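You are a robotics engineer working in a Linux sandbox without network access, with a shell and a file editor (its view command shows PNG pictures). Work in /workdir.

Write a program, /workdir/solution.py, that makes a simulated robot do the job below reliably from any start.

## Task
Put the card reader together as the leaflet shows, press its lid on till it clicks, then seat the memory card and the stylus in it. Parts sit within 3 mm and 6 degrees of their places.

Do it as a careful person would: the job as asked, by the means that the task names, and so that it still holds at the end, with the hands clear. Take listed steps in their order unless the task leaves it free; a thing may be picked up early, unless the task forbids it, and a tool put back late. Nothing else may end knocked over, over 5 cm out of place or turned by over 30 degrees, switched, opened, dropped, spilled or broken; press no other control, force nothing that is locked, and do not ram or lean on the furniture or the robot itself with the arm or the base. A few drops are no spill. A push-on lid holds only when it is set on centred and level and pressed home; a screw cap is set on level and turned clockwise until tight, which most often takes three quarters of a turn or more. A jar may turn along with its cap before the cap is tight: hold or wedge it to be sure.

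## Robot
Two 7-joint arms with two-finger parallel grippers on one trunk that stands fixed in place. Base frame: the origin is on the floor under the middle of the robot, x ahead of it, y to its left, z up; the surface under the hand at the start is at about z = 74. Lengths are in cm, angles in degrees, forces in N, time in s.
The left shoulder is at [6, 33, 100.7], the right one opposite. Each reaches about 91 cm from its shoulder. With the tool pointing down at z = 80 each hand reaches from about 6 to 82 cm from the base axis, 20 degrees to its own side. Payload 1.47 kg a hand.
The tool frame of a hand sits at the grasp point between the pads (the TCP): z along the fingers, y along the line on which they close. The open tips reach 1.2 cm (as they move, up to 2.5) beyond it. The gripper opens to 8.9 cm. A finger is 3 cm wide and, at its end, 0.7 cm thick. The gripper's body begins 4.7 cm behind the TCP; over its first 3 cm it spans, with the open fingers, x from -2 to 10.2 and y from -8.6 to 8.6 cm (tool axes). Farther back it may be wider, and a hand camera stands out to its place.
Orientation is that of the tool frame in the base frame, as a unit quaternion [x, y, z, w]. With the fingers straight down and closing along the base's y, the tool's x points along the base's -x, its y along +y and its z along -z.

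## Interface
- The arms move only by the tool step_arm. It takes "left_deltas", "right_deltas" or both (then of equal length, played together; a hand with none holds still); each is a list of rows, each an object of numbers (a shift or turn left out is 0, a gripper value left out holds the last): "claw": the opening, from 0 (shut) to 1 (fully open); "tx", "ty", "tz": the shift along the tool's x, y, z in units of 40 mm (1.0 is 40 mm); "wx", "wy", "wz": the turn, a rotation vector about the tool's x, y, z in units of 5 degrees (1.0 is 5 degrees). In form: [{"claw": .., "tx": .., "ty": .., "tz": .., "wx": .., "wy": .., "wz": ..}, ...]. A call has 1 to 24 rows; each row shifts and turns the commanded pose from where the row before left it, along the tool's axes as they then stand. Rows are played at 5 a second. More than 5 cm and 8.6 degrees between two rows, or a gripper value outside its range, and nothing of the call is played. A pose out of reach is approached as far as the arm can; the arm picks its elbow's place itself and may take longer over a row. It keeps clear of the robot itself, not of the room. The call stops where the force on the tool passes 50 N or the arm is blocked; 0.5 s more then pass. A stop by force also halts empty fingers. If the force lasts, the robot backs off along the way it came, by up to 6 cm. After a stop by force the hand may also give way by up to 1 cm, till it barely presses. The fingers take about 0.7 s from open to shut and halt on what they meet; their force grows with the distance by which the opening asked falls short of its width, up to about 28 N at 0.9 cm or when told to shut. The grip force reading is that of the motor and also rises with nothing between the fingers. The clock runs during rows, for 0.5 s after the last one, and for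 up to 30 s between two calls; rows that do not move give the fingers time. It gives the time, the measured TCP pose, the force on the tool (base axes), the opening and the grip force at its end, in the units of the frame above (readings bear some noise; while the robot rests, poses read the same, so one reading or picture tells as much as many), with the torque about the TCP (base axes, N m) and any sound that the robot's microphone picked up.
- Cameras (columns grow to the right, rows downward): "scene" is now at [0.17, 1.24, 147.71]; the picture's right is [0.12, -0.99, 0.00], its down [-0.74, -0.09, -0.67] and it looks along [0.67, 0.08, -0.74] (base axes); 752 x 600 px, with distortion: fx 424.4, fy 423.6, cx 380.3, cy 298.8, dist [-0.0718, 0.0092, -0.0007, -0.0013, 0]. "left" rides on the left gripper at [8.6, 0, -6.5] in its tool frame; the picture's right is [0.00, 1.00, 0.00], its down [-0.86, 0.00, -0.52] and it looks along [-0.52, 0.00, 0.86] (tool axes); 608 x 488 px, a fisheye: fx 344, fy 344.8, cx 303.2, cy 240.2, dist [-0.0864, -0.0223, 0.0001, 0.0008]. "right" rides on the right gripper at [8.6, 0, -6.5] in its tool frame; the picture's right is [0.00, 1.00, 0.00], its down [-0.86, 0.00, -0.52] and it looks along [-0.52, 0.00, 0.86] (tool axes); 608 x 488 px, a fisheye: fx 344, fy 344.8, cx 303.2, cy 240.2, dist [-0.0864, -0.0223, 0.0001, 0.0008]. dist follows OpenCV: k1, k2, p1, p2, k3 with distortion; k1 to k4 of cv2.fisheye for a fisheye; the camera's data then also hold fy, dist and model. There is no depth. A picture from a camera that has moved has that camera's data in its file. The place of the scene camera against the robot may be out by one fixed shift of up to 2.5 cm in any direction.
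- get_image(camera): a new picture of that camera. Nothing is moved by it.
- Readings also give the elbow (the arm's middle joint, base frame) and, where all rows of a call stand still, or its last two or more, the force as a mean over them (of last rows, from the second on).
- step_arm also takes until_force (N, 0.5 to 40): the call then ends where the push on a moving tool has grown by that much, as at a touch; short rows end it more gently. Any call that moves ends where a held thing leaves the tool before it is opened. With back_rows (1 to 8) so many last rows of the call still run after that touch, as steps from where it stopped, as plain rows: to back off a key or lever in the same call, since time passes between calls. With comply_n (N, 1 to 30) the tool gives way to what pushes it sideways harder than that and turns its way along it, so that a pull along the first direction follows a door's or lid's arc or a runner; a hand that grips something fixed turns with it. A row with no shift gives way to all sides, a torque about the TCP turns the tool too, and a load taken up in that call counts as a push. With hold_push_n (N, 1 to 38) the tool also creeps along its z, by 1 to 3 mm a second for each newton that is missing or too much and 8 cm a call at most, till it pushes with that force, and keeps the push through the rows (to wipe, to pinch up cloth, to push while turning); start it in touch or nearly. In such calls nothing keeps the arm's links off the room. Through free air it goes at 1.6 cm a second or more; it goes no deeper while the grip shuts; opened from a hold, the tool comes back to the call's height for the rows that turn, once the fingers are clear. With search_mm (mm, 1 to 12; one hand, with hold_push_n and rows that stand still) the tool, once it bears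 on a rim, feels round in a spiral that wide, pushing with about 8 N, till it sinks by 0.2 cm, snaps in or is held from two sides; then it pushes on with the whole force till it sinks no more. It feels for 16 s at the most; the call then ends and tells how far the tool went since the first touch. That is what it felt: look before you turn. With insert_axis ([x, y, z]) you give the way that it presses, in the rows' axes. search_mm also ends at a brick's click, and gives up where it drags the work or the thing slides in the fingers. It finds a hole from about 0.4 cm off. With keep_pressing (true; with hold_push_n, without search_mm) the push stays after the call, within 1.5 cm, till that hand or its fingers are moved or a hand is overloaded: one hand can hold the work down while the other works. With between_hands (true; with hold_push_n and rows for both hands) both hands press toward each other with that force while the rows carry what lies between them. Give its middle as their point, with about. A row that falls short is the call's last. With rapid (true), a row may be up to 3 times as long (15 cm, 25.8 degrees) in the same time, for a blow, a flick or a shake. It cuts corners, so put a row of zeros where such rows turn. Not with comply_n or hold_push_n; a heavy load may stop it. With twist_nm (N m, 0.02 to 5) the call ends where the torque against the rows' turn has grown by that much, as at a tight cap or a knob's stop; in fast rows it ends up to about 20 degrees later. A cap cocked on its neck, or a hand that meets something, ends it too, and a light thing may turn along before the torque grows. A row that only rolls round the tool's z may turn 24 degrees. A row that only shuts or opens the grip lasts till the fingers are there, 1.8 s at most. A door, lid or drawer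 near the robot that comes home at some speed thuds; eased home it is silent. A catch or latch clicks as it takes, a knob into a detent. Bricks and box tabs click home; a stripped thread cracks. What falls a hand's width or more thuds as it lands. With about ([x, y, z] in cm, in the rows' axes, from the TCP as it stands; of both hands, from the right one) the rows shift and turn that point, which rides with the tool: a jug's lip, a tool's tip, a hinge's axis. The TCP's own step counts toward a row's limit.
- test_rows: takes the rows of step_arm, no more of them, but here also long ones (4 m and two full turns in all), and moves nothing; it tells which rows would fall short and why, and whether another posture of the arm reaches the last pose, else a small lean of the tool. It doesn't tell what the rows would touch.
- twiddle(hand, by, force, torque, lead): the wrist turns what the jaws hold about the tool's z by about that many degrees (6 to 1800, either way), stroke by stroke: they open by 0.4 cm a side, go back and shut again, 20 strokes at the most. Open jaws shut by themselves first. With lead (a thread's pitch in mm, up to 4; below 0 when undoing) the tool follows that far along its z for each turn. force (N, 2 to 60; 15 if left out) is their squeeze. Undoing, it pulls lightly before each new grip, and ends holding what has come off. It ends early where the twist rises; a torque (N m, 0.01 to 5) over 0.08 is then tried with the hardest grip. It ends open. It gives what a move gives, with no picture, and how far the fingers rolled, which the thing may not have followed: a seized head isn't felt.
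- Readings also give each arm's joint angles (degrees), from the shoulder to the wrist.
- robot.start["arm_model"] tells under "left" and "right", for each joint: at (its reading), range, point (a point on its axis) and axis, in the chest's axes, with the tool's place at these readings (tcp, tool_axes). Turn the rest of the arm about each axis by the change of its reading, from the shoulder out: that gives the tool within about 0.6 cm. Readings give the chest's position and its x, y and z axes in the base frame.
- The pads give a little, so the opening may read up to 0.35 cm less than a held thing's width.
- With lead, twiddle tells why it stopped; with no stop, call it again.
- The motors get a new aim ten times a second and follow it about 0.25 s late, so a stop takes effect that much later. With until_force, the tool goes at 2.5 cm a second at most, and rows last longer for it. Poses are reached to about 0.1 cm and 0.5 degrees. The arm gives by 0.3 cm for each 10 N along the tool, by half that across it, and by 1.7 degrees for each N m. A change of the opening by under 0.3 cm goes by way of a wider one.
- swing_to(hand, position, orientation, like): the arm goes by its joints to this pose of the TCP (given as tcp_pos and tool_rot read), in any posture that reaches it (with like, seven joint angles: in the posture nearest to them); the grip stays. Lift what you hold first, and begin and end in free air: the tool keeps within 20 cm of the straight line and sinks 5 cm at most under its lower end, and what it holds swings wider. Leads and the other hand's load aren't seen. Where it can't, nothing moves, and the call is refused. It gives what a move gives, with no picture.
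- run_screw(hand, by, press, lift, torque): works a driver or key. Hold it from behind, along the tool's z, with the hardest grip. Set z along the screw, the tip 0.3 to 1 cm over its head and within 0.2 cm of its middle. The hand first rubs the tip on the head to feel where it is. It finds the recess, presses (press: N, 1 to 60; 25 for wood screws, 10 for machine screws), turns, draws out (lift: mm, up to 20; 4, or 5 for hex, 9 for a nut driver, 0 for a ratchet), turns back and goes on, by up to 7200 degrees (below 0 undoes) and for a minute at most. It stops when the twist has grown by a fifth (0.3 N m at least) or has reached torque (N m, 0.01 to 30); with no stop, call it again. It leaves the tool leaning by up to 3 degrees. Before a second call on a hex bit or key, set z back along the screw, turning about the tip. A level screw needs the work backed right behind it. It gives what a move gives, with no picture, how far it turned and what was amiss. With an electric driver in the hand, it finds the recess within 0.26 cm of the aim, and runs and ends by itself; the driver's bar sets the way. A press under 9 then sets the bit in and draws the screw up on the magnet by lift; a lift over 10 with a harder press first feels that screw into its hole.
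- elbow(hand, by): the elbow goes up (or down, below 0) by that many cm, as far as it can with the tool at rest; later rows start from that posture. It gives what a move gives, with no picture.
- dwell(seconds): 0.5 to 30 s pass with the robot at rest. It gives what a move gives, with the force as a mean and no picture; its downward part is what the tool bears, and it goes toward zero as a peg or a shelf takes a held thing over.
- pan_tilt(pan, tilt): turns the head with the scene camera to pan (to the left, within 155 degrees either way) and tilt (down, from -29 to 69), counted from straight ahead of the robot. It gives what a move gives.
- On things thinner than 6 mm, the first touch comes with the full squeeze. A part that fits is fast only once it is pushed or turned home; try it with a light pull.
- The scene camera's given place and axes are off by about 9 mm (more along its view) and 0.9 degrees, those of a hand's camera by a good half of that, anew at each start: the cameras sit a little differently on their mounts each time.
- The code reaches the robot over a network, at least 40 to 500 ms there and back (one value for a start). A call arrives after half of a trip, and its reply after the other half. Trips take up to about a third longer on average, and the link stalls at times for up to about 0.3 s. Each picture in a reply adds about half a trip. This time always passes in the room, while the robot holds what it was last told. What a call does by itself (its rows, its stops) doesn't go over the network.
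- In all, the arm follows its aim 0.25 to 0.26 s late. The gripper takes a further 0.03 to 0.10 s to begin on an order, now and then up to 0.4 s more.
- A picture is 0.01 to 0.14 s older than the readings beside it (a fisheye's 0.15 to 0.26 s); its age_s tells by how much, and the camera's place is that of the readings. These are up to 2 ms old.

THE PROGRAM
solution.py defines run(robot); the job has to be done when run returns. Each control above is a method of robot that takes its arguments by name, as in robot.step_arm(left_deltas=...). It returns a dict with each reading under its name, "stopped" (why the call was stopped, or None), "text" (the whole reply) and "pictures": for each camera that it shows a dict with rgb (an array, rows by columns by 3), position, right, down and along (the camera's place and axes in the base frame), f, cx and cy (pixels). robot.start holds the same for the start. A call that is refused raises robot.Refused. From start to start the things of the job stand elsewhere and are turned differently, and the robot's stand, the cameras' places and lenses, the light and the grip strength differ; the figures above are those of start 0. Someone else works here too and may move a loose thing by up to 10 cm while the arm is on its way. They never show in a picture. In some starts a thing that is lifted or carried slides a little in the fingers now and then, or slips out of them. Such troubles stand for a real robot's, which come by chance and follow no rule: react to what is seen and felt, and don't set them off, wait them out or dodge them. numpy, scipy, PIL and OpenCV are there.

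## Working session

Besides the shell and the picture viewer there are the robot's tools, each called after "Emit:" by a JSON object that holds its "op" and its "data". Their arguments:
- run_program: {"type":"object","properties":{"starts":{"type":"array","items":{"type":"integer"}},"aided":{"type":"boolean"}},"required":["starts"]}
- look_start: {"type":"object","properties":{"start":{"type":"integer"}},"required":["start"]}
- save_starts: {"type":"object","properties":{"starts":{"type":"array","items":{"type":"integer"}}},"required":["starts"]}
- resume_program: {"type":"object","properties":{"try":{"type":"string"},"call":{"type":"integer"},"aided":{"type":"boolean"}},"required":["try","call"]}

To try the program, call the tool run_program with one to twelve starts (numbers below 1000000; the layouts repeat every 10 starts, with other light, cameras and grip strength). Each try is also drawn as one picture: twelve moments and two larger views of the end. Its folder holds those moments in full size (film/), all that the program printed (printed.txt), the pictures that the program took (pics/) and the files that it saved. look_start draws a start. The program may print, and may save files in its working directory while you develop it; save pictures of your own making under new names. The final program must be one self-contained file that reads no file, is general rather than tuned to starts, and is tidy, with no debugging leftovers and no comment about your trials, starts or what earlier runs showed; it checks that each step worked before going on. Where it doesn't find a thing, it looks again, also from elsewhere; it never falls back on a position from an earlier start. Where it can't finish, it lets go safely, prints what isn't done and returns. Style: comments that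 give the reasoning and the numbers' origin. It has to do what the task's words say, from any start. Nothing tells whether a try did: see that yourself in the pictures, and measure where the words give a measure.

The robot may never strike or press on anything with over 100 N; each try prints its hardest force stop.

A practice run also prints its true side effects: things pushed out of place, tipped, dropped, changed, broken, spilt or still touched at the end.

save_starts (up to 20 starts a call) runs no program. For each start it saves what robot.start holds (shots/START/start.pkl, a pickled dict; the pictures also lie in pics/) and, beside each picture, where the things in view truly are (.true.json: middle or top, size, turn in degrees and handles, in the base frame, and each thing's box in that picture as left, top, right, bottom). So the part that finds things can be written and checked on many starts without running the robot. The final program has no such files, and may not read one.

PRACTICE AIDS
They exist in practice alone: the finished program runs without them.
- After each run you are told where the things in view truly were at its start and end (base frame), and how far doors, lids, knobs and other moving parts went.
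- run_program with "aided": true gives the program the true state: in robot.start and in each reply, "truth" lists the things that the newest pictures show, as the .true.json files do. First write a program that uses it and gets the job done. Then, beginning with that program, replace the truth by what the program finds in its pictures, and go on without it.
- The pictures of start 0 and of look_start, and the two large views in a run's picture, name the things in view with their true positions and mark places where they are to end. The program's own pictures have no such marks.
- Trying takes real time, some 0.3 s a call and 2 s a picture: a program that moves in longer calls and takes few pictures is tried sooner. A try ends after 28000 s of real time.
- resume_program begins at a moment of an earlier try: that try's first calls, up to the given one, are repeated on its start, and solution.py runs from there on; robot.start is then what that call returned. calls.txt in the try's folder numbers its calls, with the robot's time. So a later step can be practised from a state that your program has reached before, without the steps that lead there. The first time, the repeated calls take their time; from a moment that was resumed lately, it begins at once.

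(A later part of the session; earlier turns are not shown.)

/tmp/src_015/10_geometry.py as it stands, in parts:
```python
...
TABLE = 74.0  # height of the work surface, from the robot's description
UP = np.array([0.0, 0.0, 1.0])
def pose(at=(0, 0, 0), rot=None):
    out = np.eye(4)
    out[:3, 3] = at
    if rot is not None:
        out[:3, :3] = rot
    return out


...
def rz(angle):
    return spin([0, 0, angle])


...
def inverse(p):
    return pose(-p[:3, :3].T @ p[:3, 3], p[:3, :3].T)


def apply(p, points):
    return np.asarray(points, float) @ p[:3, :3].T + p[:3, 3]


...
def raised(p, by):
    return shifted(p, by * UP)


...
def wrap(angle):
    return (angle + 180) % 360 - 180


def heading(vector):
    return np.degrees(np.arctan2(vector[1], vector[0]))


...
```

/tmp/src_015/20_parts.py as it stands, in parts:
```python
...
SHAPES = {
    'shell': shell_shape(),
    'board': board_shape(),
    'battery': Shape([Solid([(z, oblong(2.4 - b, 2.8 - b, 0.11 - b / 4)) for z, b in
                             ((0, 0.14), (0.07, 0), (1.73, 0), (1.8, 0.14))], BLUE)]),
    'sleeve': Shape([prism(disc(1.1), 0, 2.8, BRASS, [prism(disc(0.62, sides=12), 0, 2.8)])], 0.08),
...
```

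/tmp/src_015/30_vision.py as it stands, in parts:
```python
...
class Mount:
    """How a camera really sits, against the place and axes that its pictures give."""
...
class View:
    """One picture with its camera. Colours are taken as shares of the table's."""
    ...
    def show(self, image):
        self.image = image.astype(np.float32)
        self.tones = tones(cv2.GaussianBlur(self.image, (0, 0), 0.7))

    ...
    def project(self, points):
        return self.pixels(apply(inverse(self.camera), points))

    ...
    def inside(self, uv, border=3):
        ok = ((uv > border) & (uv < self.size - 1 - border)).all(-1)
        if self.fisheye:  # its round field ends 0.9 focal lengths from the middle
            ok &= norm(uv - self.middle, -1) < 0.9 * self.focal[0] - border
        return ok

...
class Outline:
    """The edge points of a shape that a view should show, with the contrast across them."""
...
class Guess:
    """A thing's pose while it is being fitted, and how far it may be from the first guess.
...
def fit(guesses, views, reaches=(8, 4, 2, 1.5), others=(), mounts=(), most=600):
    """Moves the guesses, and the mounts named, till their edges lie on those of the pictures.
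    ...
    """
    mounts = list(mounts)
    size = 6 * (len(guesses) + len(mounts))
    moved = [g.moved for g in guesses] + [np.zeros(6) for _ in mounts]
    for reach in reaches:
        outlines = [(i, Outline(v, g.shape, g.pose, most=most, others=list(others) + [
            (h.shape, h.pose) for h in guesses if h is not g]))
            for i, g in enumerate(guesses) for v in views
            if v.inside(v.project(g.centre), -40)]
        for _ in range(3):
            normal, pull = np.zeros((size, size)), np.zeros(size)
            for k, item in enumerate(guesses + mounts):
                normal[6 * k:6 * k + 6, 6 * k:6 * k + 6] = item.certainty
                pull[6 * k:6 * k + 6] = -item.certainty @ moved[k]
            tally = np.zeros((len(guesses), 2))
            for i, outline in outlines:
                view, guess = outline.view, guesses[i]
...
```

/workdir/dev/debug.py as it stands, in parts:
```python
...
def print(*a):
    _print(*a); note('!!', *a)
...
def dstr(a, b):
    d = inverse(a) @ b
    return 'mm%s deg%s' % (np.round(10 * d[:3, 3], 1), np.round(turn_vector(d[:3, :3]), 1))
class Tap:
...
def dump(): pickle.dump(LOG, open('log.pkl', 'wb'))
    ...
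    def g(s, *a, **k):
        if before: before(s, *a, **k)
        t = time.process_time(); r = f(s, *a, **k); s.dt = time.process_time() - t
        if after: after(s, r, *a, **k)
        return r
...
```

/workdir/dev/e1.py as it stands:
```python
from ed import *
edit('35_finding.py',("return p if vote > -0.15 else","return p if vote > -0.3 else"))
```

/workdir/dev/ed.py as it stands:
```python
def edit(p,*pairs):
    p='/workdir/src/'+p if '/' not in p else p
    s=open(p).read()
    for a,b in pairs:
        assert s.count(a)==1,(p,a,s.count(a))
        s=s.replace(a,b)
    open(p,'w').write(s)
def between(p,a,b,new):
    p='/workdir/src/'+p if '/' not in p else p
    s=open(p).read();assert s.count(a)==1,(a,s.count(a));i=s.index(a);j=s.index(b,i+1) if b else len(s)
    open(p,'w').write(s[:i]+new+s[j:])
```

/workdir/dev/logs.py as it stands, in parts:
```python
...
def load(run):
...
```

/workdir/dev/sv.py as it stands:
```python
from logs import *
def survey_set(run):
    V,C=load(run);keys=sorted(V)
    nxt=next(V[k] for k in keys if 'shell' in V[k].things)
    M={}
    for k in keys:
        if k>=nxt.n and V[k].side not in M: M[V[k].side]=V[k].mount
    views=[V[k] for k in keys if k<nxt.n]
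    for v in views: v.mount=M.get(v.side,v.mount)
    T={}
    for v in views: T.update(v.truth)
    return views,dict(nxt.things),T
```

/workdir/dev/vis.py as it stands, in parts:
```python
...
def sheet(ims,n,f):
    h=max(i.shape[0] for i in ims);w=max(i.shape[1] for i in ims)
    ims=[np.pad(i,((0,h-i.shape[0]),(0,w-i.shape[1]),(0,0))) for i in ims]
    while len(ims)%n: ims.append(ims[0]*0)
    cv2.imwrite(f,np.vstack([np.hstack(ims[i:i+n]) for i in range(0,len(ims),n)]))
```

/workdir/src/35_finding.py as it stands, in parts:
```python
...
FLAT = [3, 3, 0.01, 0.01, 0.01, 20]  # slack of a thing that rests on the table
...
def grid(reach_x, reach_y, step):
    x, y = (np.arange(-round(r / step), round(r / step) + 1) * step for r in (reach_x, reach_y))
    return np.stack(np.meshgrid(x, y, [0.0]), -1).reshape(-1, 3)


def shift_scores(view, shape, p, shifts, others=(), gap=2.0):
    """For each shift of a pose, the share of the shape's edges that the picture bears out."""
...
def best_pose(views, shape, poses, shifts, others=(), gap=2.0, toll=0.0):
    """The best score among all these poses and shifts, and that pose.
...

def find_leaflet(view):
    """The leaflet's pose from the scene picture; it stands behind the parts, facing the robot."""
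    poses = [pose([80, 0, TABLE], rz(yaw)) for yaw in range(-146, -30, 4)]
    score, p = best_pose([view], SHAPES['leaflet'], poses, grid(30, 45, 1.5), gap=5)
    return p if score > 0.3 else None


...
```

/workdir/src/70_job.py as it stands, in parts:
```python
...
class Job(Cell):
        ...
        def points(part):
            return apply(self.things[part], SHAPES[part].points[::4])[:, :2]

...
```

View /tmp/a.png

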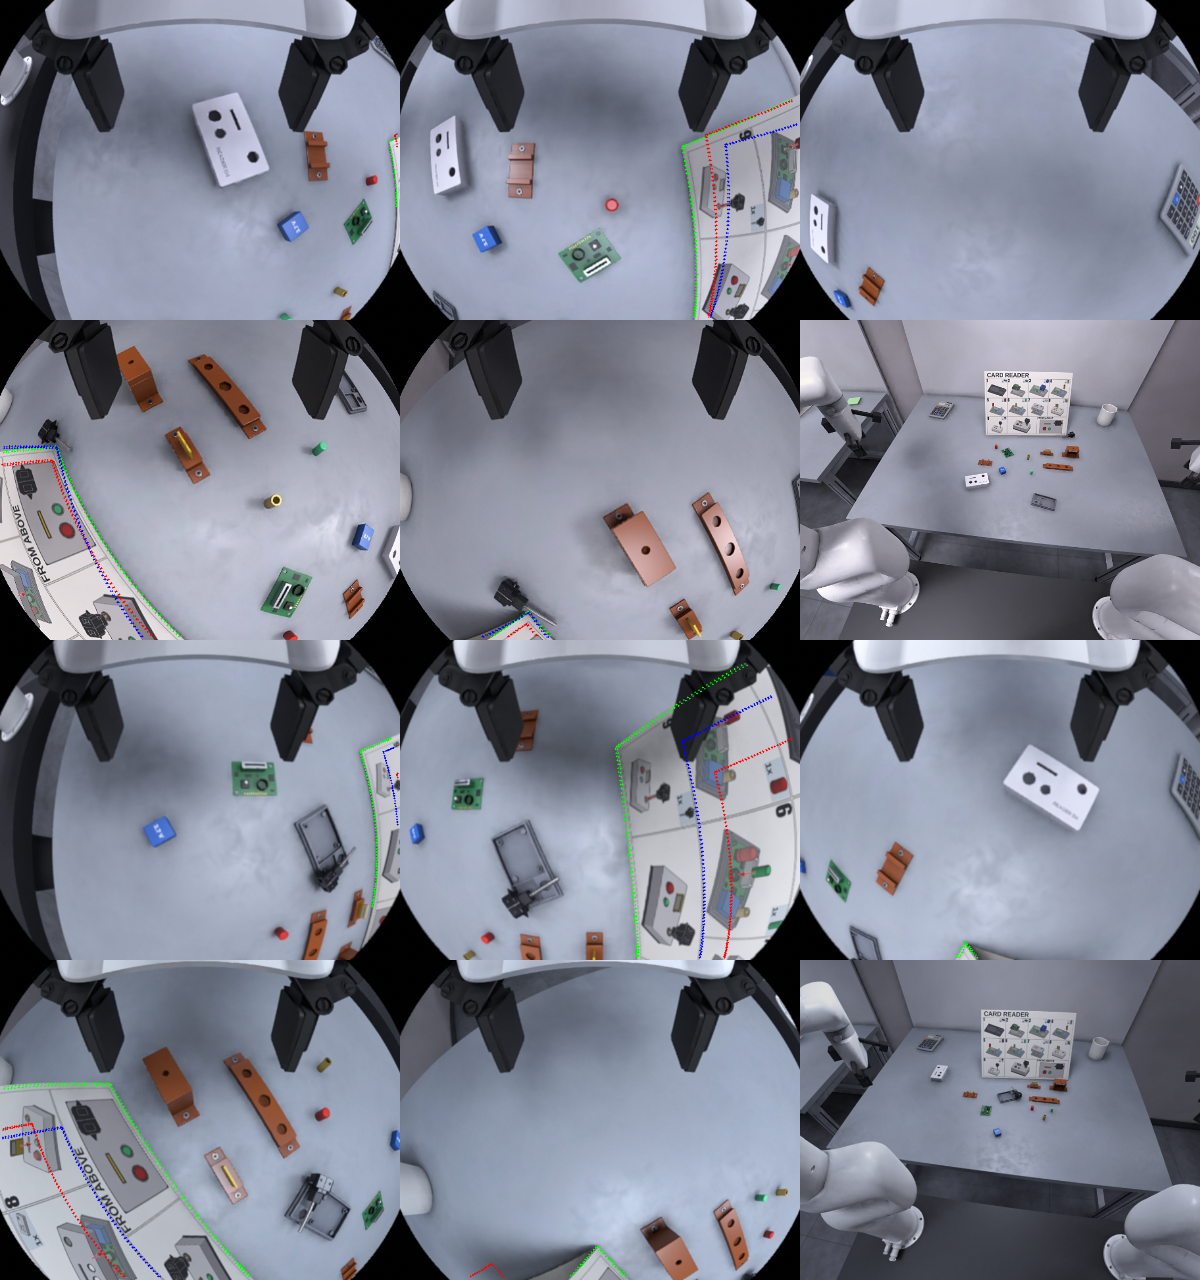

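```bash
cd /workdir/dev; cat ../runs/016_start11/pics/007_scene.json | head -c 900; python - <<'E'
from ed import *
between('35_finding.py','def find_leaflet',None,'''def without_print(view, size):
    """The view with all dark marks narrower than size (pixels) painted over."""
    view = copy.copy(view)
    view.show(cv2.morphologyEx(cv2.blur(view.image, (3, 3)), cv2.MORPH_CLOSE, np.ones((size, size))))
    return view


def find_leaflet(view):
    """The leaflet's pose from the scene picture; it stands behind the parts, facing the robot."""
    poses = [pose([80, 0, TABLE], rz(yaw)) for yaw in range(-146, -30, 4)]
    score, p = best_pose([without_print(view, 31)], SHAPES['leaflet'], poses, grid(30, 45, 1.5), gap=5)
    return p if score > 0.3 else None


def refine_leaflet(p, views):
    """The scene camera's place may be 2.5 cm out; the hands' pictures tell better."""
    shape, plain = SHAPES['leaflet'], [without_print(view, 121) for view in views]
    for turn, reach, step, gap in ((3, 8, 0.8, 9), (1, 1.2, 0.2, 3)):
        turns = [p @ pose(rot=rz(a * turn)) for a in (0, -1, 1, -2, 2)]
        p = best_pose(plain, shape, turns, grid(reach, reach, step), gap=gap, toll=0.005)[1]
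    guess = Guess(shape, p, FLAT)
    fit([guess], views, (6, 3, 2))
    return guess.pose
''')
edit('30_vision.py',("if v.inside(v.project(g.centre), -40)]","if v.inside(v.project(apply(g.pose, g.shape.points[::10]))).any()]"))
E
cd ..; cat > dev/t35.py <<'E'
from sv import *
TR={}
for run in ['015_start0','014_start1','014_start2','015_start3','015_start4','015_start5','014_start6','015_start7','014_start8','015_start9']:
    L=pickle.load(open(f'runs/{run}/log.pkl','rb'))
    t=next(x for e in L if e[0]=='call' for x in e[4].get('truth') or [] if x['name']=='leaflet')
    TR[int(run[-1])]=pose([*t['centre'][:2],74],rz(t['yaw']))@pose([0,-9.65,0])
pickle.dump(TR,open('dev/leaflets.pkl','wb'))
E
OMP_NUM_THREADS=1 python dev/t35.py; cat > dev/t36.py <<'E'
from sv import *
TR=pickle.load(open('dev/leaflets.pkl','rb'))
def scene(f):
    d=json.load(open(f[:-4]+'.json'));d=dict(d,rgb=cv2.imread(f)[...,::-1].copy());return d
for run in sys.argv[1:]:
    run=run.split('/')[-1];T=TR[int(run[-1])]
    f=sorted(glob.glob(f'runs/{run}/pics/*scene.png'))[-1];d=scene(f)
    if 'f' not in d: print(d.keys())
    t0=time.time();p=find_leaflet(View(d,Mount()))
    if p is None: print(run,None);continue
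    views,things,_=survey_set(run);t1=time.time()
    print(run,'scene',dstr(T,p),'refined',dstr(T,refine_leaflet(p,views)),'from afar',dstr(T,refine_leaflet(T@pose([4,-5,0],rz(-5)),views)),'%.1f %.1f'%(t1-t0,time.time()-t1),flush=True)
E
export OMP_NUM_THREADS=1; python dev/t36.py runs/014* runs/011* > /tmp/o1 2>&1 & python dev/t36.py runs/015* runs/016* > /tmp/o2 2>&1; wait; cat /tmp/o1 /tmp/o2
```

```text
{"position": [-0.49, 1.4, 146.95], "right": [0.1426, -0.9898, 0.0], "down": [-0.7814, -0.1126, -0.6138], "along": [0.6075, 0.0875, -0.7895], "f": 396.0, "cx": 380.3, "cy": 298.8, "fy": 395.3, "dist": [-0.0718, 0.0092, -0.0007, -0.0013, 0], "model": "radial", "age_s": 0.046}014_start1 scene mm[44.2 29.5  0. ] deg[0. 0. 2.] refined mm[-0.4  0.4  0. ] deg[-0.  -0.  -0.1] from afar mm[-0.4  0.4  0. ] deg[-0.  -0.  -0.1] 5.6 1.4
014_start2 scene mm[ 3.3 21.5  0. ] deg[0. 0. 1.] refined mm[1.2 2.2 0. ] deg[-0.   0.  -0.1] from afar mm[1.2 2.2 0. ] deg[-0.   0.  -0.1] 5.0 1.1
014_start4 scene mm[ 0.3 52.5  0. ] deg[ 0.  0. -1.] refined mm[-0.6 13.6  0. ] deg[-0.  -0.  -2.4] from afar mm[-0.6  0.7  0. ] deg[-0.  -0.  -0.4] 4.7 1.3
014_start5 scene mm[22.7 -0.3  0. ] deg[0. 0. 0.] refined mm[1.2 1.2 0. ] deg[-0.  -0.   0.1] from afar mm[1.2 1.2 0. ] deg[-0.  -0.   0.1] 9.0 3.2
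014_start6 scene mm[-4.2 32.3  0. ] deg[ 0.  0. -2.] refined mm[-0.3  1.1  0. ] deg[-0. -0.  0.] from afar mm[-0.3  1.1  0. ] deg[-0. -0.  0.] 10.2 2.9
014_start8 scene mm[ 27.9 -12.7   0. ] deg[0. 0. 4.] refined mm[-1.2  1.1  0. ] deg[-0. -0. -0.] from afar mm[-1.  1.  0.] deg[-0. -0. -0.] 7.9 1.7
011_start0 scene mm[-18.3   9.2   0. ] deg[ 0.  0. -4.] refined mm[0.1 2.  0. ] deg[-0.  -0.  -0.5] from afar mm[0.1 2.  0. ] deg[-0.  -0.  -0.5] 8.0 2.4
011_start3 scene mm[ 7.3 -0.6  0. ] deg[ 0.  0. -1.] refined mm[-0.7  0.3  0. ] deg[-0.  -0.   0.1] from afar mm[-0.7  0.3  0. ] deg[-0.  -0.   0.1] 7.6 2.9
011_start7 scene mm[-11.8  25.4   0. ] deg[ 0.  0. -3.] refined mm[-0.2  1.3  0. ] deg[-0.  -0.   0.3] from afar mm[-0.2  1.3  0. ] deg[-0.  -0.   0.3] 8.4 2.3
015_start0 scene mm[-18.3   9.2   0. ] deg[ 0.  0. -4.] refined mm[0.  2.4 0. ] deg[-0.  -0.  -0.6] from afar mm[0.  2.4 0. ] deg[-0.  -0.  -0.6] 6.8 1.3
015_start3 scene mm[ 7.3 -0.6  0. ] deg[ 0.  0. -1.] refined mm[-0.9  0.   0. ] deg[-0.  -0.   0.2] from afar mm[-0.9  0.   0. ] deg[-0.  -0.   0.2] 6.3 1.7
015_start4 scene mm[ 0.3 52.5  0. ] deg[ 0.  0. -1.] refined mm[-0.3 13.   0. ] deg[-0.  -0.  -2.1] from afar mm[-0.4  0.5  0. ] deg[-0.  -0.  -0.3] 7.6 3.0
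015_start5 scene mm[22.7 -0.3  0. ] deg[0. 0. 0.] refined mm[1.1 1.6 0. ] deg[-0.   0.   0.1] from afar mm[1.1 1.6 0. ] deg[-0.   0.   0.1] 11.8 2.5
015_start7 scene mm[-11.8  25.4   0. ] deg[ 0.  0. -3.] refined mm[-0.4  1.4  0. ] deg[-0.  -0.   0.3] from afar mm[-0.4  1.4  0. ] deg[-0.  -0.   0.3] 12.0 2.4
015_start9 scene mm[-1.4 22.5  0. ] deg[0. 0. 4.] refined mm[0.7 0.4 0. ] deg[-0.   0.  -0.2] from afar mm[0.7 0.4 0. ] deg[-0.   0.  -0.2] 9.7 2.7
016_start11 scene mm[ 5.8 93.9  0. ] deg[ 0.  0. -2.] refined mm[-0.4  5.  -0. ] deg[ 0.  -0.  -1.4] from afar mm[0.5 1.  0. ] deg[-0.  -0.  -0.1] 8.9 2.6
016_start12 scene mm[-11.7  21.3   0. ] deg[0. 0. 1.] refined mm[1.9 2.1 0. ] deg[-0.   0.  -0.1] from afar mm[1.9 2.1 0. ] deg[-0.   0.  -0.1] 9.2 2.1
016_start13 scene mm[ 7.6 14.4  0. ] deg[0. 0. 3.] refined mm[0.1 0.1 0. ] deg[-0.  -0.   0.2] from afar mm[0.1 0.1 0. ] deg[-0.  -0.   0.2] 9.1 3.0
016_start16 scene mm[-24.2   5.3   0. ] deg[ 0.  0. -2.] refined mm[-0.1  1.3  0. ] deg[-0.  -0.   0.1] from afar mm[-0.1  1.3  0. ] deg[-0.  -0.   0.1] 9.0 2.5
016_start18 scene mm[19.5 19.8  0. ] deg[0. 0. 0.] refined mm[-0.8  0.7  0. ] deg[-0. -0.  0.] from afar mm[-0.8  0.7  0. ] deg[-0. -0.  0.] 8.6 2.2
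016_start7 scene mm[-11.8  25.4   0. ] deg[ 0.  0. -3.] refined mm[-0.1  1.5  0. ] deg[-0.  -0.   0.3] from afar mm[-0.1  1.5  0. ] deg[-0.  -0.   0.3] 8.2 2.3
```

```bash
cd /workdir/dev; python - <<'E'
from ed import *
between('35_finding.py','def find_leaflet',None,'''def find_leaflet(view):
    """The leaflet's pose from the scene picture; it stands behind the parts, facing the robot."""
    shape, plain = SHAPES['leaflet'], [without_print(view, 31)]
    poses = [pose([80, 0, TABLE], rz(yaw)) for yaw in range(-144, -30, 6)]
    p = best_pose(plain, shape, poses, grid(30, 44, 2.0), gap=7)[1]
    # The camera's height may be 3 cm out, so the sheet's size tells its distance better than its foot.
    shifts = np.vstack([grid(14, 6, 0.8) + z * UP for z in np.arange(-4, 4.1, 0.8)])
    score, p = best_pose(plain, shape, [p @ pose(rot=rz(a)) for a in range(-6, 7, 2)], shifts, gap=3)
    return raised(p, TABLE - p[2, 3]) if score > 0.3 else None


def refine_leaflet(p, views):
    """The scene camera's place may be 2.5 cm out; the hands' pictures tell better."""
    shape, plain = SHAPES['leaflet'], [without_print(view, 121) for view in views]
    for turn, reach, step, gap in ((3, 8, 0.8, 9), (1.5, 3, 0.4, 5), (0.7, 0.8, 0.2, 3)):
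        turns = [p @ pose(rot=rz(a * turn)) for a in (0, -1, 1, -2, 2)]
        p = best_pose(plain, shape, turns, grid(reach, reach, step), gap=gap, toll=0.005)[1]
    guess = Guess(shape, p, FLAT)
    fit([guess], views, (6, 3, 2))
    return guess.pose
''')
E
cd ..; export OMP_NUM_THREADS=1; python dev/t36.py runs/014* runs/011* > /tmp/o1 2>&1 & python dev/t36.py runs/015* runs/016* > /tmp/o2 2>&1; wait; cat /tmp/o1 /tmp/o2
```

```text
014_start1 scene mm[35.1 38.5  0. ] deg[ 0.  0. -2.] refined mm[-0.4  0.4  0. ] deg[-0.  -0.  -0.1] from afar mm[-0.4  0.4  0. ] deg[-0.  -0.  -0.1] 8.7 3.0
014_start2 scene mm[ 0.4 18.5  0. ] deg[ 0.  0. -1.] refined mm[1.2 2.2 0. ] deg[-0.   0.  -0.1] from afar mm[1.2 2.2 0. ] deg[-0.   0.  -0.1] 8.4 2.1
014_start4 scene mm[-7.3 44.   0. ] deg[ 0.  0. -1.] refined mm[ 0.5 18.3 -0. ] deg[0.  0.  3.9] from afar mm[-0.4  0.8  0. ] deg[-0.  -0.  -0.5] 7.2 3.0
014_start5 scene mm[20.  -2.7  0. ] deg[ 0.  0. -0.] refined mm[1.2 1.2 0. ] deg[-0.  -0.   0.1] from afar mm[1.2 1.2 0. ] deg[-0.  -0.   0.1] 7.6 2.6
014_start6 scene mm[-3.3  8.7  0. ] deg[ 0.  0. -2.] refined mm[-0.3  1.1  0. ] deg[-0. -0.  0.] from afar mm[-0.3  1.1  0. ] deg[-0. -0.  0.] 7.0 3.0
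014_start8 scene mm[21.1 27.6  0. ] deg[ 0.  0. -2.] refined mm[-0.9  1.   0. ] deg[-0. -0. -0.] from afar mm[-1.2  1.1  0. ] deg[-0. -0. -0.] 7.7 2.8
011_start0 scene mm[-14.5  21.8   0. ] deg[ 0.  0. -4.] refined mm[0.1 2.  0. ] deg[-0.  -0.  -0.5] from afar mm[0.1 2.  0. ] deg[-0.  -0.  -0.5] 6.7 2.1
011_start3 scene mm[ 7.3 -3.6  0. ] deg[ 0.  0. -1.] refined mm[-0.7  0.3  0. ] deg[-0.  -0.   0.1] from afar mm[-0.7  0.3  0. ] deg[-0.  -0.   0.1] 6.7 3.4
011_start7 scene mm[-8.7  8.9  0. ] deg[ 0.  0. -1.] refined mm[-0.2  1.3  0. ] deg[-0.  -0.   0.3] from afar mm[-0.2  1.3  0. ] deg[-0.  -0.   0.3] 7.3 3.8
015_start0 scene mm[-14.5  21.8   0. ] deg[ 0.  0. -4.] refined mm[0.  2.4 0. ] deg[-0.  -0.  -0.6] from afar mm[0.  2.4 0. ] deg[-0.  -0.  -0.6] 11.2 2.8
015_start3 scene mm[ 7.3 -3.6  0. ] deg[ 0.  0. -1.] refined mm[-0.9  0.   0. ] deg[-0.  -0.   0.2] from afar mm[-0.9  0.   0. ] deg[-0.  -0.   0.2] 9.8 3.5
015_start4 scene mm[-7.3 44.   0. ] deg[ 0.  0. -1.] refined mm[ 0.8 18.9 -0. ] deg[0.  0.  4.1] from afar mm[-0.4  0.5  0. ] deg[-0.  -0.  -0.3] 9.2 2.7
015_start5 scene mm[20.  -2.7  0. ] deg[ 0.  0. -0.] refined mm[1.1 1.6 0. ] deg[-0.   0.   0.1] from afar mm[1.1 1.6 0. ] deg[-0.   0.   0.1] 7.8 2.7
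015_start7 scene mm[-8.7  8.9  0. ] deg[ 0.  0. -1.] refined mm[-0.4  1.4  0. ] deg[-0.  -0.   0.3] from afar mm[-0.4  1.4  0. ] deg[-0.  -0.   0.3] 10.9 2.9
015_start9 scene mm[-2.2 14.3  0. ] deg[0. 0. 4.] refined mm[0.7 0.4 0. ] deg[-0.   0.  -0.2] from afar mm[0.7 0.4 0. ] deg[-0.   0.  -0.2] 8.2 3.1
016_start11 scene mm[-5.9 30.8  0. ] deg[ 0.  0. -2.] refined mm[-0.2  2.6  0. ] deg[ 0.  -0.  -0.8] from afar mm[-0.2  2.8  0. ] deg[ 0.  -0.  -0.9] 7.3 3.1
016_start12 scene mm[-11.4   2.3   0. ] deg[0. 0. 1.] refined mm[1.9 2.1 0. ] deg[-0.   0.  -0.1] from afar mm[1.9 2.1 0. ] deg[-0.   0.  -0.1] 9.7 3.3
016_start13 scene mm[-0.4 16.5  0. ] deg[0. 0. 1.] refined mm[0.1 0.1 0. ] deg[-0.  -0.   0.2] from afar mm[0.1 0.1 0. ] deg[-0.  -0.   0.2] 11.0 4.8
016_start16 scene mm[-23.7   8.3   0. ] deg[ 0.  0. -2.] refined mm[-0.1  1.3  0. ] deg[-0.  -0.   0.1] from afar mm[-0.1  1.3  0. ] deg[-0.  -0.   0.1] 7.4 1.6
016_start18 scene mm[19.5 19.8  0. ] deg[0. 0. 0.] refined mm[-0.8  0.7  0. ] deg[-0. -0.  0.] from afar mm[-0.8  0.7  0. ] deg[-0. -0.  0.] 5.2 1.5
016_start7 scene mm[-8.7  8.9  0. ] deg[ 0.  0. -1.] refined mm[-0.1  1.5  0. ] deg[-0.  -0.   0.3] from afar mm[-0.1  1.5  0. ] deg[-0.  -0.   0.3] 4.8 1.5
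```

Emit:
{"op": "save_starts", "data": {"starts": [20,21,22,23,24,25,26,27,28,29,31,34,41,44,51,54,37,47,33,39]}}

```text
shots/20: start.pkl, pics/000_scene.true.json, pics/000_right.true.json, pics/000_left.true.json
shots/21: start.pkl, pics/000_scene.true.json, pics/000_right.true.json, pics/000_left.true.json
shots/22: start.pkl, pics/000_scene.true.json, pics/000_right.true.json, pics/000_left.true.json
shots/23: start.pkl, pics/000_scene.true.json, pics/000_right.true.json, pics/000_left.true.json
shots/24: start.pkl, pics/000_scene.true.json, pics/000_right.true.json, pics/000_left.true.json
shots/25: start.pkl, pics/000_scene.true.json, pics/000_right.true.json, pics/000_left.true.json
shots/26: start.pkl, pics/000_scene.true.json, pics/000_right.true.json, pics/000_left.true.json
shots/27: start.pkl, pics/000_scene.true.json, pics/000_right.true.json, pics/000_left.true.json
shots/28: start.pkl, pics/000_scene.true.json, pics/000_right.true.json, pics/000_left.true.json
shots/29: start.pkl, pics/000_scene.true.json, pics/000_right.true.json, pics/000_left.true.json
shots/31: start.pkl, pics/000_scene.true.json, pics/000_right.true.json, pics/000_left.true.json
shots/34: start.pkl, pics/000_scene.true.json, pics/000_right.true.json, pics/000_left.true.json
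shots/41: start.pkl, pics/000_scene.true.json, pics/000_right.true.json, pics/000_left.true.json
shots/44: start.pkl, pics/000_scene.true.json, pics/000_right.true.json, pics/000_left.true.json
shots/51: start.pkl, pics/000_scene.true.json, pics/000_right.true.json, pics/000_left.true.json
shots/54: start.pkl, pics/000_scene.true.json, pics/000_right.true.json, pics/000_left.true.json
shots/37: start.pkl, pics/000_scene.true.json, pics/000_right.true.json, pics/000_left.true.json
shots/47: start.pkl, pics/000_scene.true.json, pics/000_right.true.json, pics/000_left.true.json
shots/33: start.pkl, pics/000_scene.true.json, pics/000_right.true.json, pics/000_left.true.json
shots/39: start.pkl, pics/000_scene.true.json, pics/000_right.true.json, pics/000_left.true.json
```

```bash
cd /workdir; cat > dev/t37.py <<'E'
from sv import *
TR=pickle.load(open('dev/leaflets.pkl','rb'))
def draw(v,p,col,im):
    o=SHAPES['leaflet'].points
    uv=v.project(apply(p,o));ok=v.inside(uv)&(apply(inverse(v.camera),apply(p,o))[:,2]>0)
    for q in uv[ok]: cv2.circle(im,tuple(q.round().astype(int)),1,col,-1)
run=sys.argv[1];T=TR[int(run[-1])];views,things,_=survey_set(run)
p=T@pose([-.73,4.4,0],rz(-1));shape, plain = SHAPES['leaflet'], [without_print(view, 121) for view in views]
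P=[]
for turn, reach, step, gap in ((3, 8, 0.8, 9), (1.5, 3, 0.4, 5), (0.7, 0.8, 0.2, 3)):
    turns = [p @ pose(rot=rz(a * turn)) for a in (0, -1, 1, -2, 2)]
    s,p = best_pose(plain, shape, turns, grid(reach, reach, step), gap=gap, toll=0.005);P.append(p)
    print(s,dstr(T,p),[[round(float(shift_scores(v,shape,q,np.zeros((1,3)),gap=gap)[0]),2) for v in plain] for q in (p,T)],[len(Outline(v,shape,p,most=110).points) for v in plain])
ims=[]
for v in plain:
    im=np.ascontiguousarray(np.clip(v.image[...,::-1]*130,0,255).astype(np.uint8));draw(v,T,(0,255,0),im);draw(v,p,(0,0,255),im);ims.append(cv2.resize(im[::-1,::-1],(400,320)))
sheet(ims,4,'/tmp/a.png')
E
OMP_NUM_THREADS=1 python dev/t37.py 015_start4
```

```text
0.12843440984599838 mm[ 1.9 20.5  0. ] deg[0. 0. 2.] [[0.0, 0.0, 0.55, 0.0, 0.0, 0.39, 0.07, 0.23], [0.0, 0.62, 0.61, 0.0, 0.0, 0.38, 0.04, 0.35]] [0, 7, 44, 0, 0, 23, 36, 29]
0.15844686647389214 mm[ 1.9 20.5  0. ] deg[0. 0. 5.] [[0.0, 0.54, 0.46, 0.0, 0.0, 0.22, 0.08, 0.01], [0.0, 0.49, 0.52, 0.0, 0.0, 0.29, 0.02, 0.3]] [0, 12, 46, 0, 0, 24, 36, 28]
0.1313015674105794 mm[ 1.8 22.4  0. ] deg[0.  0.  4.3] [[0.0, 0.54, 0.34, 0.0, 0.0, 0.12, 0.06, 0.01], [0.0, 0.36, 0.45, 0.0, 0.0, 0.23, 0.01, 0.27]] [0, 12, 46, 0, 0, 24, 36, 28]
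```

View /tmp/a.png

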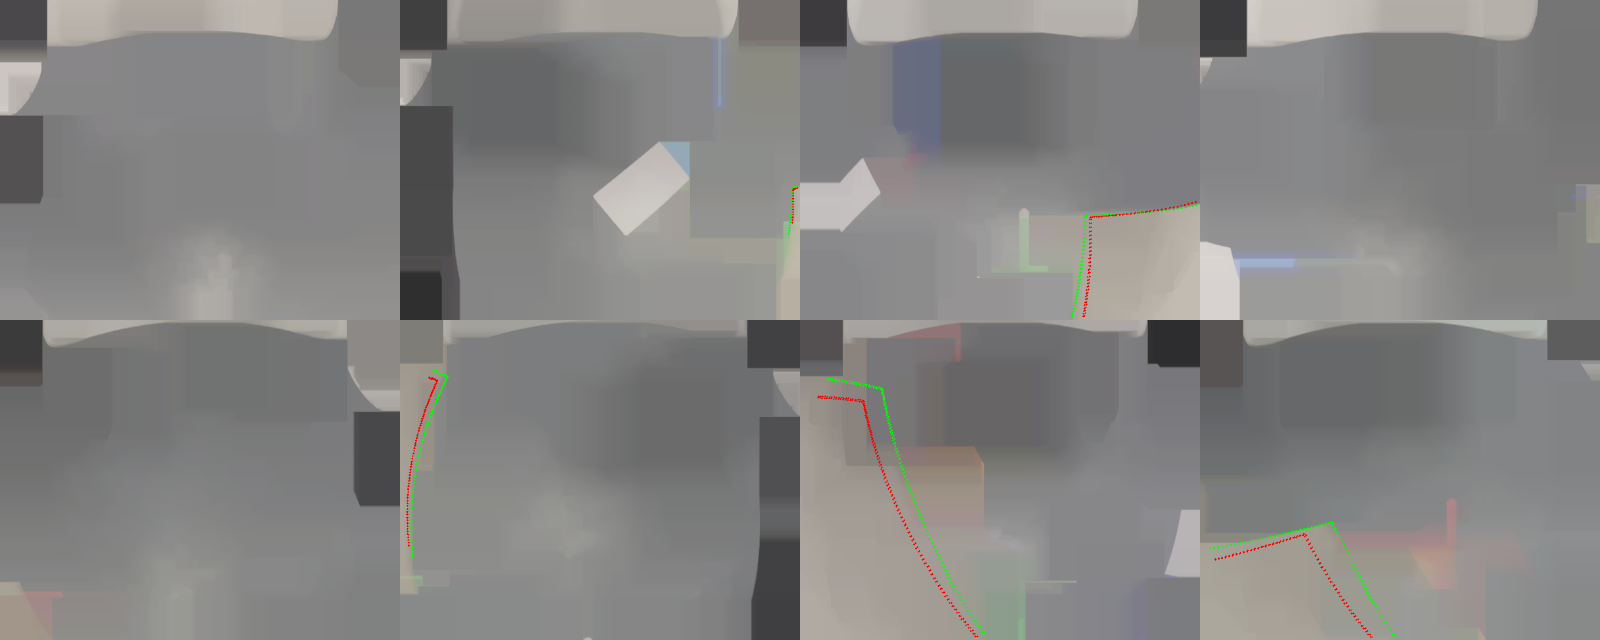

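```bash
cd /workdir/dev; python - <<'E'
from ed import *
between('35_finding.py','def without_print',None,'''def find_leaflet(view):
    """The leaflet's pose from the scene picture; it stands behind the parts, facing the robot."""
    # Its print, up to 30 pixels wide here, is painted over so that only the outline is left.
    view.show(cv2.morphologyEx(cv2.blur(view.image, (3, 3)), cv2.MORPH_CLOSE, np.ones((31, 31))))
    shape, poses = SHAPES['leaflet'], [pose([80, 0, TABLE], rz(yaw)) for yaw in range(-144, -30, 6)]
    p = best_pose([view], shape, poses, grid(30, 44, 2.0), gap=7)[1]
    # The camera's height may be 3 cm out, so the sheet's size tells its distance better than its foot.
    shifts = np.vstack([grid(14, 6, 0.8) + z * UP for z in np.arange(-4, 4.1, 0.8)])
    score, p = best_pose([view], shape, [p @ pose(rot=rz(a)) for a in range(-6, 7, 2)], shifts, gap=3)
    return raised(p, TABLE - p[2, 3]) if score > 0.3 else None


def refine_leaflet(p, views):
    """The scene camera's place may be 2.5 cm out; the hands' pictures tell better."""
    shape, guesses = SHAPES['leaflet'], []
    for turn in range(-8, 9, 2):
        start = best_pose(views, shape, [p @ pose(rot=rz(turn))], grid(7, 7, 0.4), gap=4, toll=0.003)[1]
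        guesses.append(Guess(shape, start, FLAT))
        fit(guesses[-1:], views, (10, 6, 3, 2), most=200)
    return max(guesses, key=lambda guess: guess.agreement).pose
''')
E
cd ..; cat > dev/t38.py <<'E'
from tools import *
TR=pickle.load(open('dev/leaflets.pkl','rb'))
for s in sys.argv[1:]:
    s=s.split('/')[-1];d=pickle.load(open(f'shots/{s}/start.pkl','rb'));p=find_leaflet(View(d['pictures']['scene'],Mount()));T=TR[int(s[-1])]
    print(s,None if p is None else ((inverse(T)@p)[:2,3].round(1),round(wrap(heading(p[:3,0])-heading(T[:3,0])))),end='; ',flush=True)
E
export OMP_NUM_THREADS=1; (python dev/t36.py runs/014* runs/011*; python dev/t38.py shots/2? shots/3?) > /tmp/o1 2>&1 & (python dev/t36.py runs/015* runs/016*; python dev/t38.py shots/4? shots/5?) > /tmp/o2 2>&1; wait; cat /tmp/o1 /tmp/o2
```

```text
014_start1 scene mm[35.1 38.5  0. ] deg[ 0.  0. -2.] refined mm[-0.4  0.4  0. ] deg[-0.  -0.  -0.1] from afar mm[-0.4  0.4  0. ] deg[-0.  -0.  -0.1] 8.3 7.7
014_start2 scene mm[ 0.4 18.5  0. ] deg[ 0.  0. -1.] refined mm[1.2 2.2 0. ] deg[-0.   0.  -0.1] from afar mm[1.2 2.2 0. ] deg[-0.   0.  -0.1] 7.2 4.9
014_start4 scene mm[-7.3 44.   0. ] deg[ 0.  0. -1.] refined mm[-0.8  0.7  0. ] deg[-0.  -0.  -0.4] from afar mm[-0.9  0.7  0. ] deg[-0.  -0.  -0.4] 6.3 5.7
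014_start5 scene mm[20.  -2.7  0. ] deg[ 0.  0. -0.] refined mm[1.2 1.2 0. ] deg[-0.  -0.   0.1] from afar mm[1.2 1.2 0. ] deg[-0.  -0.   0.1] 7.2 5.5
014_start6 scene mm[-3.3  8.7  0. ] deg[ 0.  0. -2.] refined mm[-0.3  1.1  0. ] deg[-0. -0.  0.] from afar mm[-0.3  1.1  0. ] deg[-0. -0.  0.] 6.1 6.1
014_start8 scene mm[21.1 27.6  0. ] deg[ 0.  0. -2.] refined mm[-1.1  1.1  0. ] deg[-0. -0. -0.] from afar mm[-0.5  1.   0. ] deg[-0.  -0.  -0.1] 5.7 6.0
011_start0 scene mm[-14.5  21.8   0. ] deg[ 0.  0. -4.] refined mm[0.1 2.  0. ] deg[-0.  -0.  -0.5] from afar mm[0.1 2.  0. ] deg[-0.  -0.  -0.5] 7.5 8.0
011_start3 scene mm[ 7.3 -3.6  0. ] deg[ 0.  0. -1.] refined mm[-0.7  0.3  0. ] deg[-0.  -0.   0.1] from afar mm[-0.7  0.3  0. ] deg[-0.  -0.   0.1] 7.5 10.5
011_start7 scene mm[-8.7  8.9  0. ] deg[ 0.  0. -1.] refined mm[-0.2  1.3  0. ] deg[-0.  -0.   0.3] from afar mm[-0.2  1.3  0. ] deg[-0.  -0.   0.3] 7.3 6.4
20 (array([2.3, 0.4]), 4); 21 (array([0.6, 3. ]), 6); 22 (array([-2.,  3.]), -3); 23 (array([-0.1, -1.2]), 1); 24 (array([-0.6,  1.2]), -1); 25 (array([-1. ,  0.9]), 0); 26 (array([ 0.6, -0.9]), 0); 27 (array([2.2, 2.9]), 3); 28 (array([-2.4,  0.9]), -2); 29 (array([0.5, 1.2]), -2); 31 (array([1.1, 0.1]), 0); 33 (array([-2. ,  3.3]), 1); 34 (array([0.2, 2.8]), 1); 37 (array([1.4, 3. ]), -1); 39 (array([-0.4, -1.5]), -2); 015_start0 scene mm[-14.5  21.8   0. ] deg[ 0.  0. -4.] refined mm[0.  2.4 0. ] deg[-0.  -0.  -0.6] from afar mm[0.  2.4 0. ] deg[-0.  -0.  -0.6] 9.6 6.5
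015_start3 scene mm[ 7.3 -3.6  0. ] deg[ 0.  0. -1.] refined mm[-0.9  0.   0. ] deg[-0.  -0.   0.2] from afar mm[-0.9  0.   0. ] deg[-0.  -0.   0.2] 9.0 8.2
015_start4 scene mm[-7.3 44.   0. ] deg[ 0.  0. -1.] refined mm[-0.6  0.5  0. ] deg[-0.  -0.  -0.3] from afar mm[-0.7  0.5  0. ] deg[-0.  -0.  -0.3] 7.3 6.5
015_start5 scene mm[20.  -2.7  0. ] deg[ 0.  0. -0.] refined mm[1.1 1.6 0. ] deg[-0.   0.   0.1] from afar mm[1.1 1.6 0. ] deg[-0.   0.   0.1] 6.5 5.6
015_start7 scene mm[-8.7  8.9  0. ] deg[ 0.  0. -1.] refined mm[-0.4  1.4  0. ] deg[-0.  -0.   0.3] from afar mm[-0.4  1.4  0. ] deg[-0.  -0.   0.3] 9.0 4.0
015_start9 scene mm[-2.2 14.3  0. ] deg[0. 0. 4.] refined mm[0.7 0.4 0. ] deg[-0.   0.  -0.2] from afar mm[0.7 0.4 0. ] deg[-0.   0.  -0.2] 8.8 9.3
016_start11 scene mm[-5.9 30.8  0. ] deg[ 0.  0. -2.] refined mm[0.5 1.  0. ] deg[-0.  -0.  -0.1] from afar mm[0.6 1.1 0. ] deg[-0.  -0.  -0.1] 8.9 8.4
016_start12 scene mm[-11.4   2.3   0. ] deg[0. 0. 1.] refined mm[1.9 2.1 0. ] deg[-0.   0.  -0.1] from afar mm[1.9 2.1 0. ] deg[-0.   0.  -0.1] 8.4 6.1
016_start13 scene mm[-0.4 16.5  0. ] deg[0. 0. 1.] refined mm[0.1 0.1 0. ] deg[-0.  -0.   0.2] from afar mm[0.1 0.1 0. ] deg[-0.  -0.   0.2] 9.7 10.7
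016_start16 scene mm[-23.7   8.3   0. ] deg[ 0.  0. -2.] refined mm[-0.1  1.3  0. ] deg[-0.  -0.   0.1] from afar mm[-0.1  1.3  0. ] deg[-0.  -0.   0.1] 9.3 8.4
016_start18 scene mm[19.5 19.8  0. ] deg[0. 0. 0.] refined mm[-0.8  0.7  0. ] deg[-0. -0.  0.] from afar mm[-0.8  0.7  0. ] deg[-0. -0. -0.] 16.8 12.0
016_start7 scene mm[-8.7  8.9  0. ] deg[ 0.  0. -1.] refined mm[-0.1  1.5  0. ] deg[-0.  -0.   0.3] from afar mm[-0.1  1.5  0. ] deg[-0.  -0.   0.3] 12.2 9.8
41 (array([-1.7,  4.4]), 0); 44 (array([0.9, 3.7]), 1); 47 (array([0.5, 1.9]), 3); 51 (array([-0.7,  1.9]), 0); 54 (array([-2.7,  3.5]), -1); 
```

```bash
cd /workdir; for s in 11 16 18; do echo "=== $s"; grep -v '^\[2[0-9]\]    ' runs/016_start$s/notes.txt | cut -c1-180 | awk '/INJECTED card/{f=1} /advance stylus/{f=0} f' | grep -v -e swing_to -e '== adv' -e 'search card' -e beside -e watcher | head -60; done
```

```text
=== 11
[271] !! INJECTED card at [39.56  2.17 81.83] from reader [-1.74  6.24  7.82] w 0.0
[271] !! card: the right arm did not arrive: injected: the held thing left the tool
[284]   found [44.26  1.02 74.11] y-156.1 t90.0 [44.91 -0.44 74.11] TRUE [44.4, 0.7, 74.1] y24.0 t90 cpu 3
[284] plan card  None cpu 0
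[284] make room card True
[284] !! card: there is no way to get hold of the card
[296]   found [45.02 -0.76 74.1 ] y23.7 t90.0 [44.38  0.7  74.1 ] TRUE [44.4, 0.7, 74.1] y24.0 t90 cpu 5
[296] plan card  ('right', 'w2.40', 'cost 15.0', 'final', 'tilt 65->25', 'goal [39.74 -2.92 76.24] y0.5 t0.0') cpu 9
[306]    stop {'until_force': 3.0} [43.42  3.33 76.41] F [-0.1, 0.3, 1.0] w 3.11 stopped in row 8 (right hand): touch
[307] picked card [45.11 -0.93 74.11] y24.0 t90.0 w 2.39 vs plan mm[-0.  -1.4 -0. ] deg[-0.  0. -0.]
[311] !! INJECTED card at [40.89  0.64 80.17] from reader [-0.46  4.75  6.16] w 0.0
[311] !! card: the right arm did not arrive: injected: the held thing left the tool
[325]   found [42.7   2.89 75.2 ] y-111.1 t90.0 [44.3   2.89 75.2 ] TRUE [44.3, 2.9, 75.2] y-180.0 t90 cpu 4
[325] plan card  ('left', 'w0.21', 'cost 8.5', 'final', 'tilt 45->45', 'goal [39.82 -3.04 76.24] y-0.2 t0.0') cpu 9
[336] picked card [42.73  2.85 75.2 ] y86.7 t90.0 w 0.19 vs plan mm[ 0.4 -0.  -0. ] deg[ 0.  0. -0.]
[341]   fit sight card 0.85/229 lid 0.85/676
[341]  sight held mm[ 1.3 -0.2 -1. ] deg[ 0.1  0.  -0.1] reader mm[ 0.6 -0.1 -0. ] deg[ 0.  -0.   0.1] home [37.63 -3.04 79.36]
[344]    stop {'until_force': 3.0} [37.58 -3.15 79.8 ] F [0.1, 0.0, 1.2] w 0.19 stopped in row 2 (left hand): touch
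[345]    stop {'until_force': 8} [37.58 -3.18 79.79] F [0.0, 0.5, 1.4] w 0.19 stopped in row 6 (left hand): touch
[345]  inserted at [37.58 -3.18 79.79]
[350]   fit inspect card 0.76/265 lid 0.82/890
[350] inspect card True [0.13 0.   0.55 0.64] lost set() seated ['shell', 'board', 'battery', 'sleeve', 'button', 'pipe', 'lid']
=== 16
[239] !! INJECTED card at [44.34 -8.   80.05] from reader [-1.53 -6.07  6.05] w 0.0
[240] !! card: the left arm did not arrive: injected: the held thing left the tool
[250]   found [44.42 -8.16 74.11] y-179.7 t90.0 [44.41 -6.56 74.11] TRUE [44.4, -6.6, 74.1] y-180.0 t90 cpu 5
[250] plan card  ('left', 'w2.40', 'cost 23.7', '', 'tilt 0->0', 'goal [ 44.2  -17.61  74.11] y30.0 t90.0') cpu 6
[261]    stop {'until_force': 3.0} [44.28 -6.6  76.49] F [0.1, -0.5, -0.3] w 3.13 stopped in row 7 (left hand): touch
[263] !! card: the fingers missed the card
[275]   found [45.29 -8.22 74.11] y-178.3 t90.0 [45.24 -6.62 74.11] TRUE [45.2, -6.6, 74.1] y-179.0 t90 cpu 6
[275] plan card  ('left', 'w2.40', 'cost 23.7', '', 'tilt 0->0', 'goal [ 45.8  -20.39  74.11] y-150.0 t90.0') cpu 5
[286]    stop {'until_force': 3.0} [45.25 -6.54 76.5 ] F [0.3, 0.2, 0.7] w 3.1 stopped in row 7 (left hand): touch
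[288] !! card: the fingers missed the card
[299]   found [46.06 -8.21 74.11] y-178.8 t90.0 [46.02 -6.61 74.11] TRUE [46.0, -6.6, 74.1] y-179.0 t90 cpu 4
[299] plan card  ('left', 'w2.40', 'cost 24.5', '', 'tilt 0->0', 'goal [ 44.2  -17.61  74.11] y30.0 t90.0') cpu 5
[309]    stop {'until_force': 3.0} [45.95 -6.73 76.48] F [0.4, -0.3, 0.0] w 3.07 stopped in row 6 (left hand): touch
[311] !! card: the fingers missed the card
[322]   found [44.94 -8.17 74.11] y-178.5 t90.0 [44.9  -6.57 74.1 ] TRUE [44.9, -6.6, 74.1] y-179.0 t90 cpu 10
[322] plan card  ('right', 'w2.40', 'cost 25.5', '', 'tilt 20->20', 'goal [ 44.2  -17.61  74.11] y30.0 t90.0') cpu 11
[334]    stop {'until_force': 3.0} [44.89 -7.15 76.86] F [0.2, -0.2, 0.0] w 3.08 stopped in row 5 (right hand): touch
[335] picked card [44.95 -8.16 74.11] y-178.3 t90.0 w 2.39 vs plan mm[-0.   0.7 -0. ] deg[-0. -0. -0.]
[339] !! INJECTED card at [ 44.82 -10.59  81.34] from reader [-1.08 -8.7   7.34] w 0.01
[339] !! card: the right arm did not arrive: injected: the held thing left the tool
[349]   found [ 44.55 -12.34  74.11] y-122.4 t90.0 [ 43.2  -11.48  74.11] TRUE [43.2, -11.5, 74.1] y-123.0 t90 cpu 7
[349] plan card  ('right', 'w2.40', 'cost 14.5', 'final', 'tilt 55->35', 'goal [47.52 -2.93 76.23] y-179.6 t0.0') cpu 10
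[359]    stop {'until_force': 3.0} [ 41.19 -10.17  76.65] F [-1.3, 0.0, 0.6] w 3.06 stopped in row 6 (right hand): touch
[360] picked card [ 44.59 -12.36  74.11] y-122.2 t90.0 w 2.38 vs plan mm[0.  1.1 0. ] deg[-0. -0.  0.]
[365]   fit sight card 0.85/367 lid 0.89/624
[365]  sight held mm[ 0.3 -0.4 -0.6] deg[ 0.1 -0.6 -0. ] reader mm[0.5 0.  0. ] deg[ 0.   0.  -0.3] home [47.44 -5.59 79.  ]
[368]    stop {'until_force': 3.0} [47.42 -5.6  79.41] F [0.9, 0.3, 0.3] w 2.38 stopped in row 2 (right hand): touch
[369]    stop {'until_force': 8} [47.49 -5.63 79.34] F [0.1, -0.9, 0.2] w 2.38 stopped in row 6 (right hand): touch
[369]  inserted at [47.49 -5.63 79.34]
[374]   fit inspect card 0.85/225 lid 0.87/864
[374] inspect card True [0.11 0.01 0.86 0.68] lost set() seated ['shell', 'board', 'battery', 'sleeve', 'button', 'pipe', 'lid']
=== 18
[305] !! INJECTED card at [61.14 -8.23 81.86] from reader [17.04 -6.17  7.92] w 0.03
[305] !! card: the right arm did not arrive: injected: the held thing left the tool
[315]   found [64.07 -6.21 74.62] y85.4 t98.9 [65.64 -6.34 74.37] TRUE [65.7, -6.3, 74.3] y85.0 t98 cpu 5
[315] plan card  ('right', 'w2.40', 'cost 23.9', '', 'tilt 11->20', 'goal [ 47.6  -19.    74.11] y-90.0 t90.0') cpu 9
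[326] picked card [64.11 -6.22 74.6 ] y85.3 t98.5 w 2.40 vs plan mm[-0.   4.5 -0.7] deg[-0. -0.  0.]
[330] !! INJECTED card at [ 51.38 -15.33  80.52] from reader [  7.2  -13.27   6.58] w 0.0
[330] !! card: the right arm did not arrive: injected: the held thing left the tool
[340]   found [55.77 -9.83 74.11] y-82.8 t90.0 [ 54.18 -10.03  74.11] TRUE [54.2, -10.0, 74.1] y-83.0 t90 cpu 9
[340] plan card  ('left', 'w2.40', 'cost 14.3', 'final', 'tilt 55->35', 'goal [42.49 -0.81 76.23] y0.1 t0.0') cpu 9
[343]     elbow left [-99.0, -32.9, 156.0, 112.6, -72.6, 39.9, 129.8]
[343]    TEXT ['left hand out of reach, approached as far as the arm can: row 1']
[346]     elbow left [-106.5, -30.4, 156.7, 119.6, -86.3, 35.7, 138.9]
[346]    TEXT ['left hand out of reach, approached as far as the arm can: row 1']
[349]     elbow left [-107.0, -37.5, 160.0, 107.9, -76.8, 38.1, 131.0]
[349]    TEXT ['left hand out of reach, approached as far as the arm can: row 1']
[352]     elbow left [-113.4, -38.9, 165.1, 106.3, -82.2, 39.0, 133.6]
[352]    TEXT ['left hand out of reach, approached as far as the arm can: row 1']
[356]    stop {'until_force': 3.0} [ 51.95 -10.24  76.64] F [0.4, 0.4, 0.9] w 3.06 stopped in row 9 (left hand): touch
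[357] picked card [55.75 -9.7  74.11] y-83.0 t90.0 w 2.38 vs plan mm[-0.   2.5  0. ] deg[-0. -0.  0.]
[361]     elbow left [-121.6, -15.2, 147.0, 137.4, 77.3, 40.1, 50.9]
[361]    TEXT ['left hand out of reach, approached as far as the arm can: row 1']
[364]   fit sight card 0.83/365 lid 0.86/655
[364]  sight held mm[ 0.3 -0.8 -0.3] deg[ 0.2 -0.  -0.1] reader mm[ 0.4 -0.2 -0. ] deg[ 0.   0.  -0.1] home [42.6   1.74 78.92]
[366]     elbow left [-117.8, -12.7, 150.4, 135.8, 75.2, 36.1, 59.6]
[366]    TEXT ['left hand out of reach, approached as far as the arm can: row 1']
[367]    stop {'until_force': 3.0} [42.65  1.67 80.84] F [-0.3, -0.3, 0.1] w 2.38 stopped in row 9 (left hand): touch
[368]    stop {'until_force': 3.0} [42.57  1.87 79.36] F [0.2, 0.5, 0.4] w 2.38 stopped in row 24 (left hand): touch
[369]    stop {'until_force': 8} [42.62  1.83 79.33] F [-0.3, 1.1, 0.3] w 2.38 stopped in row 6 (left hand): touch
[369]  inserted at [42.62  1.83 79.33]
[374]   fit inspect card 0.84/225 lid 0.90/848
[374] inspect card True [ 0.07 -0.    1.04  0.21] lost set() seated ['shell', 'board', 'battery', 'sleeve', 'button', 'pipe', 'lid']
```

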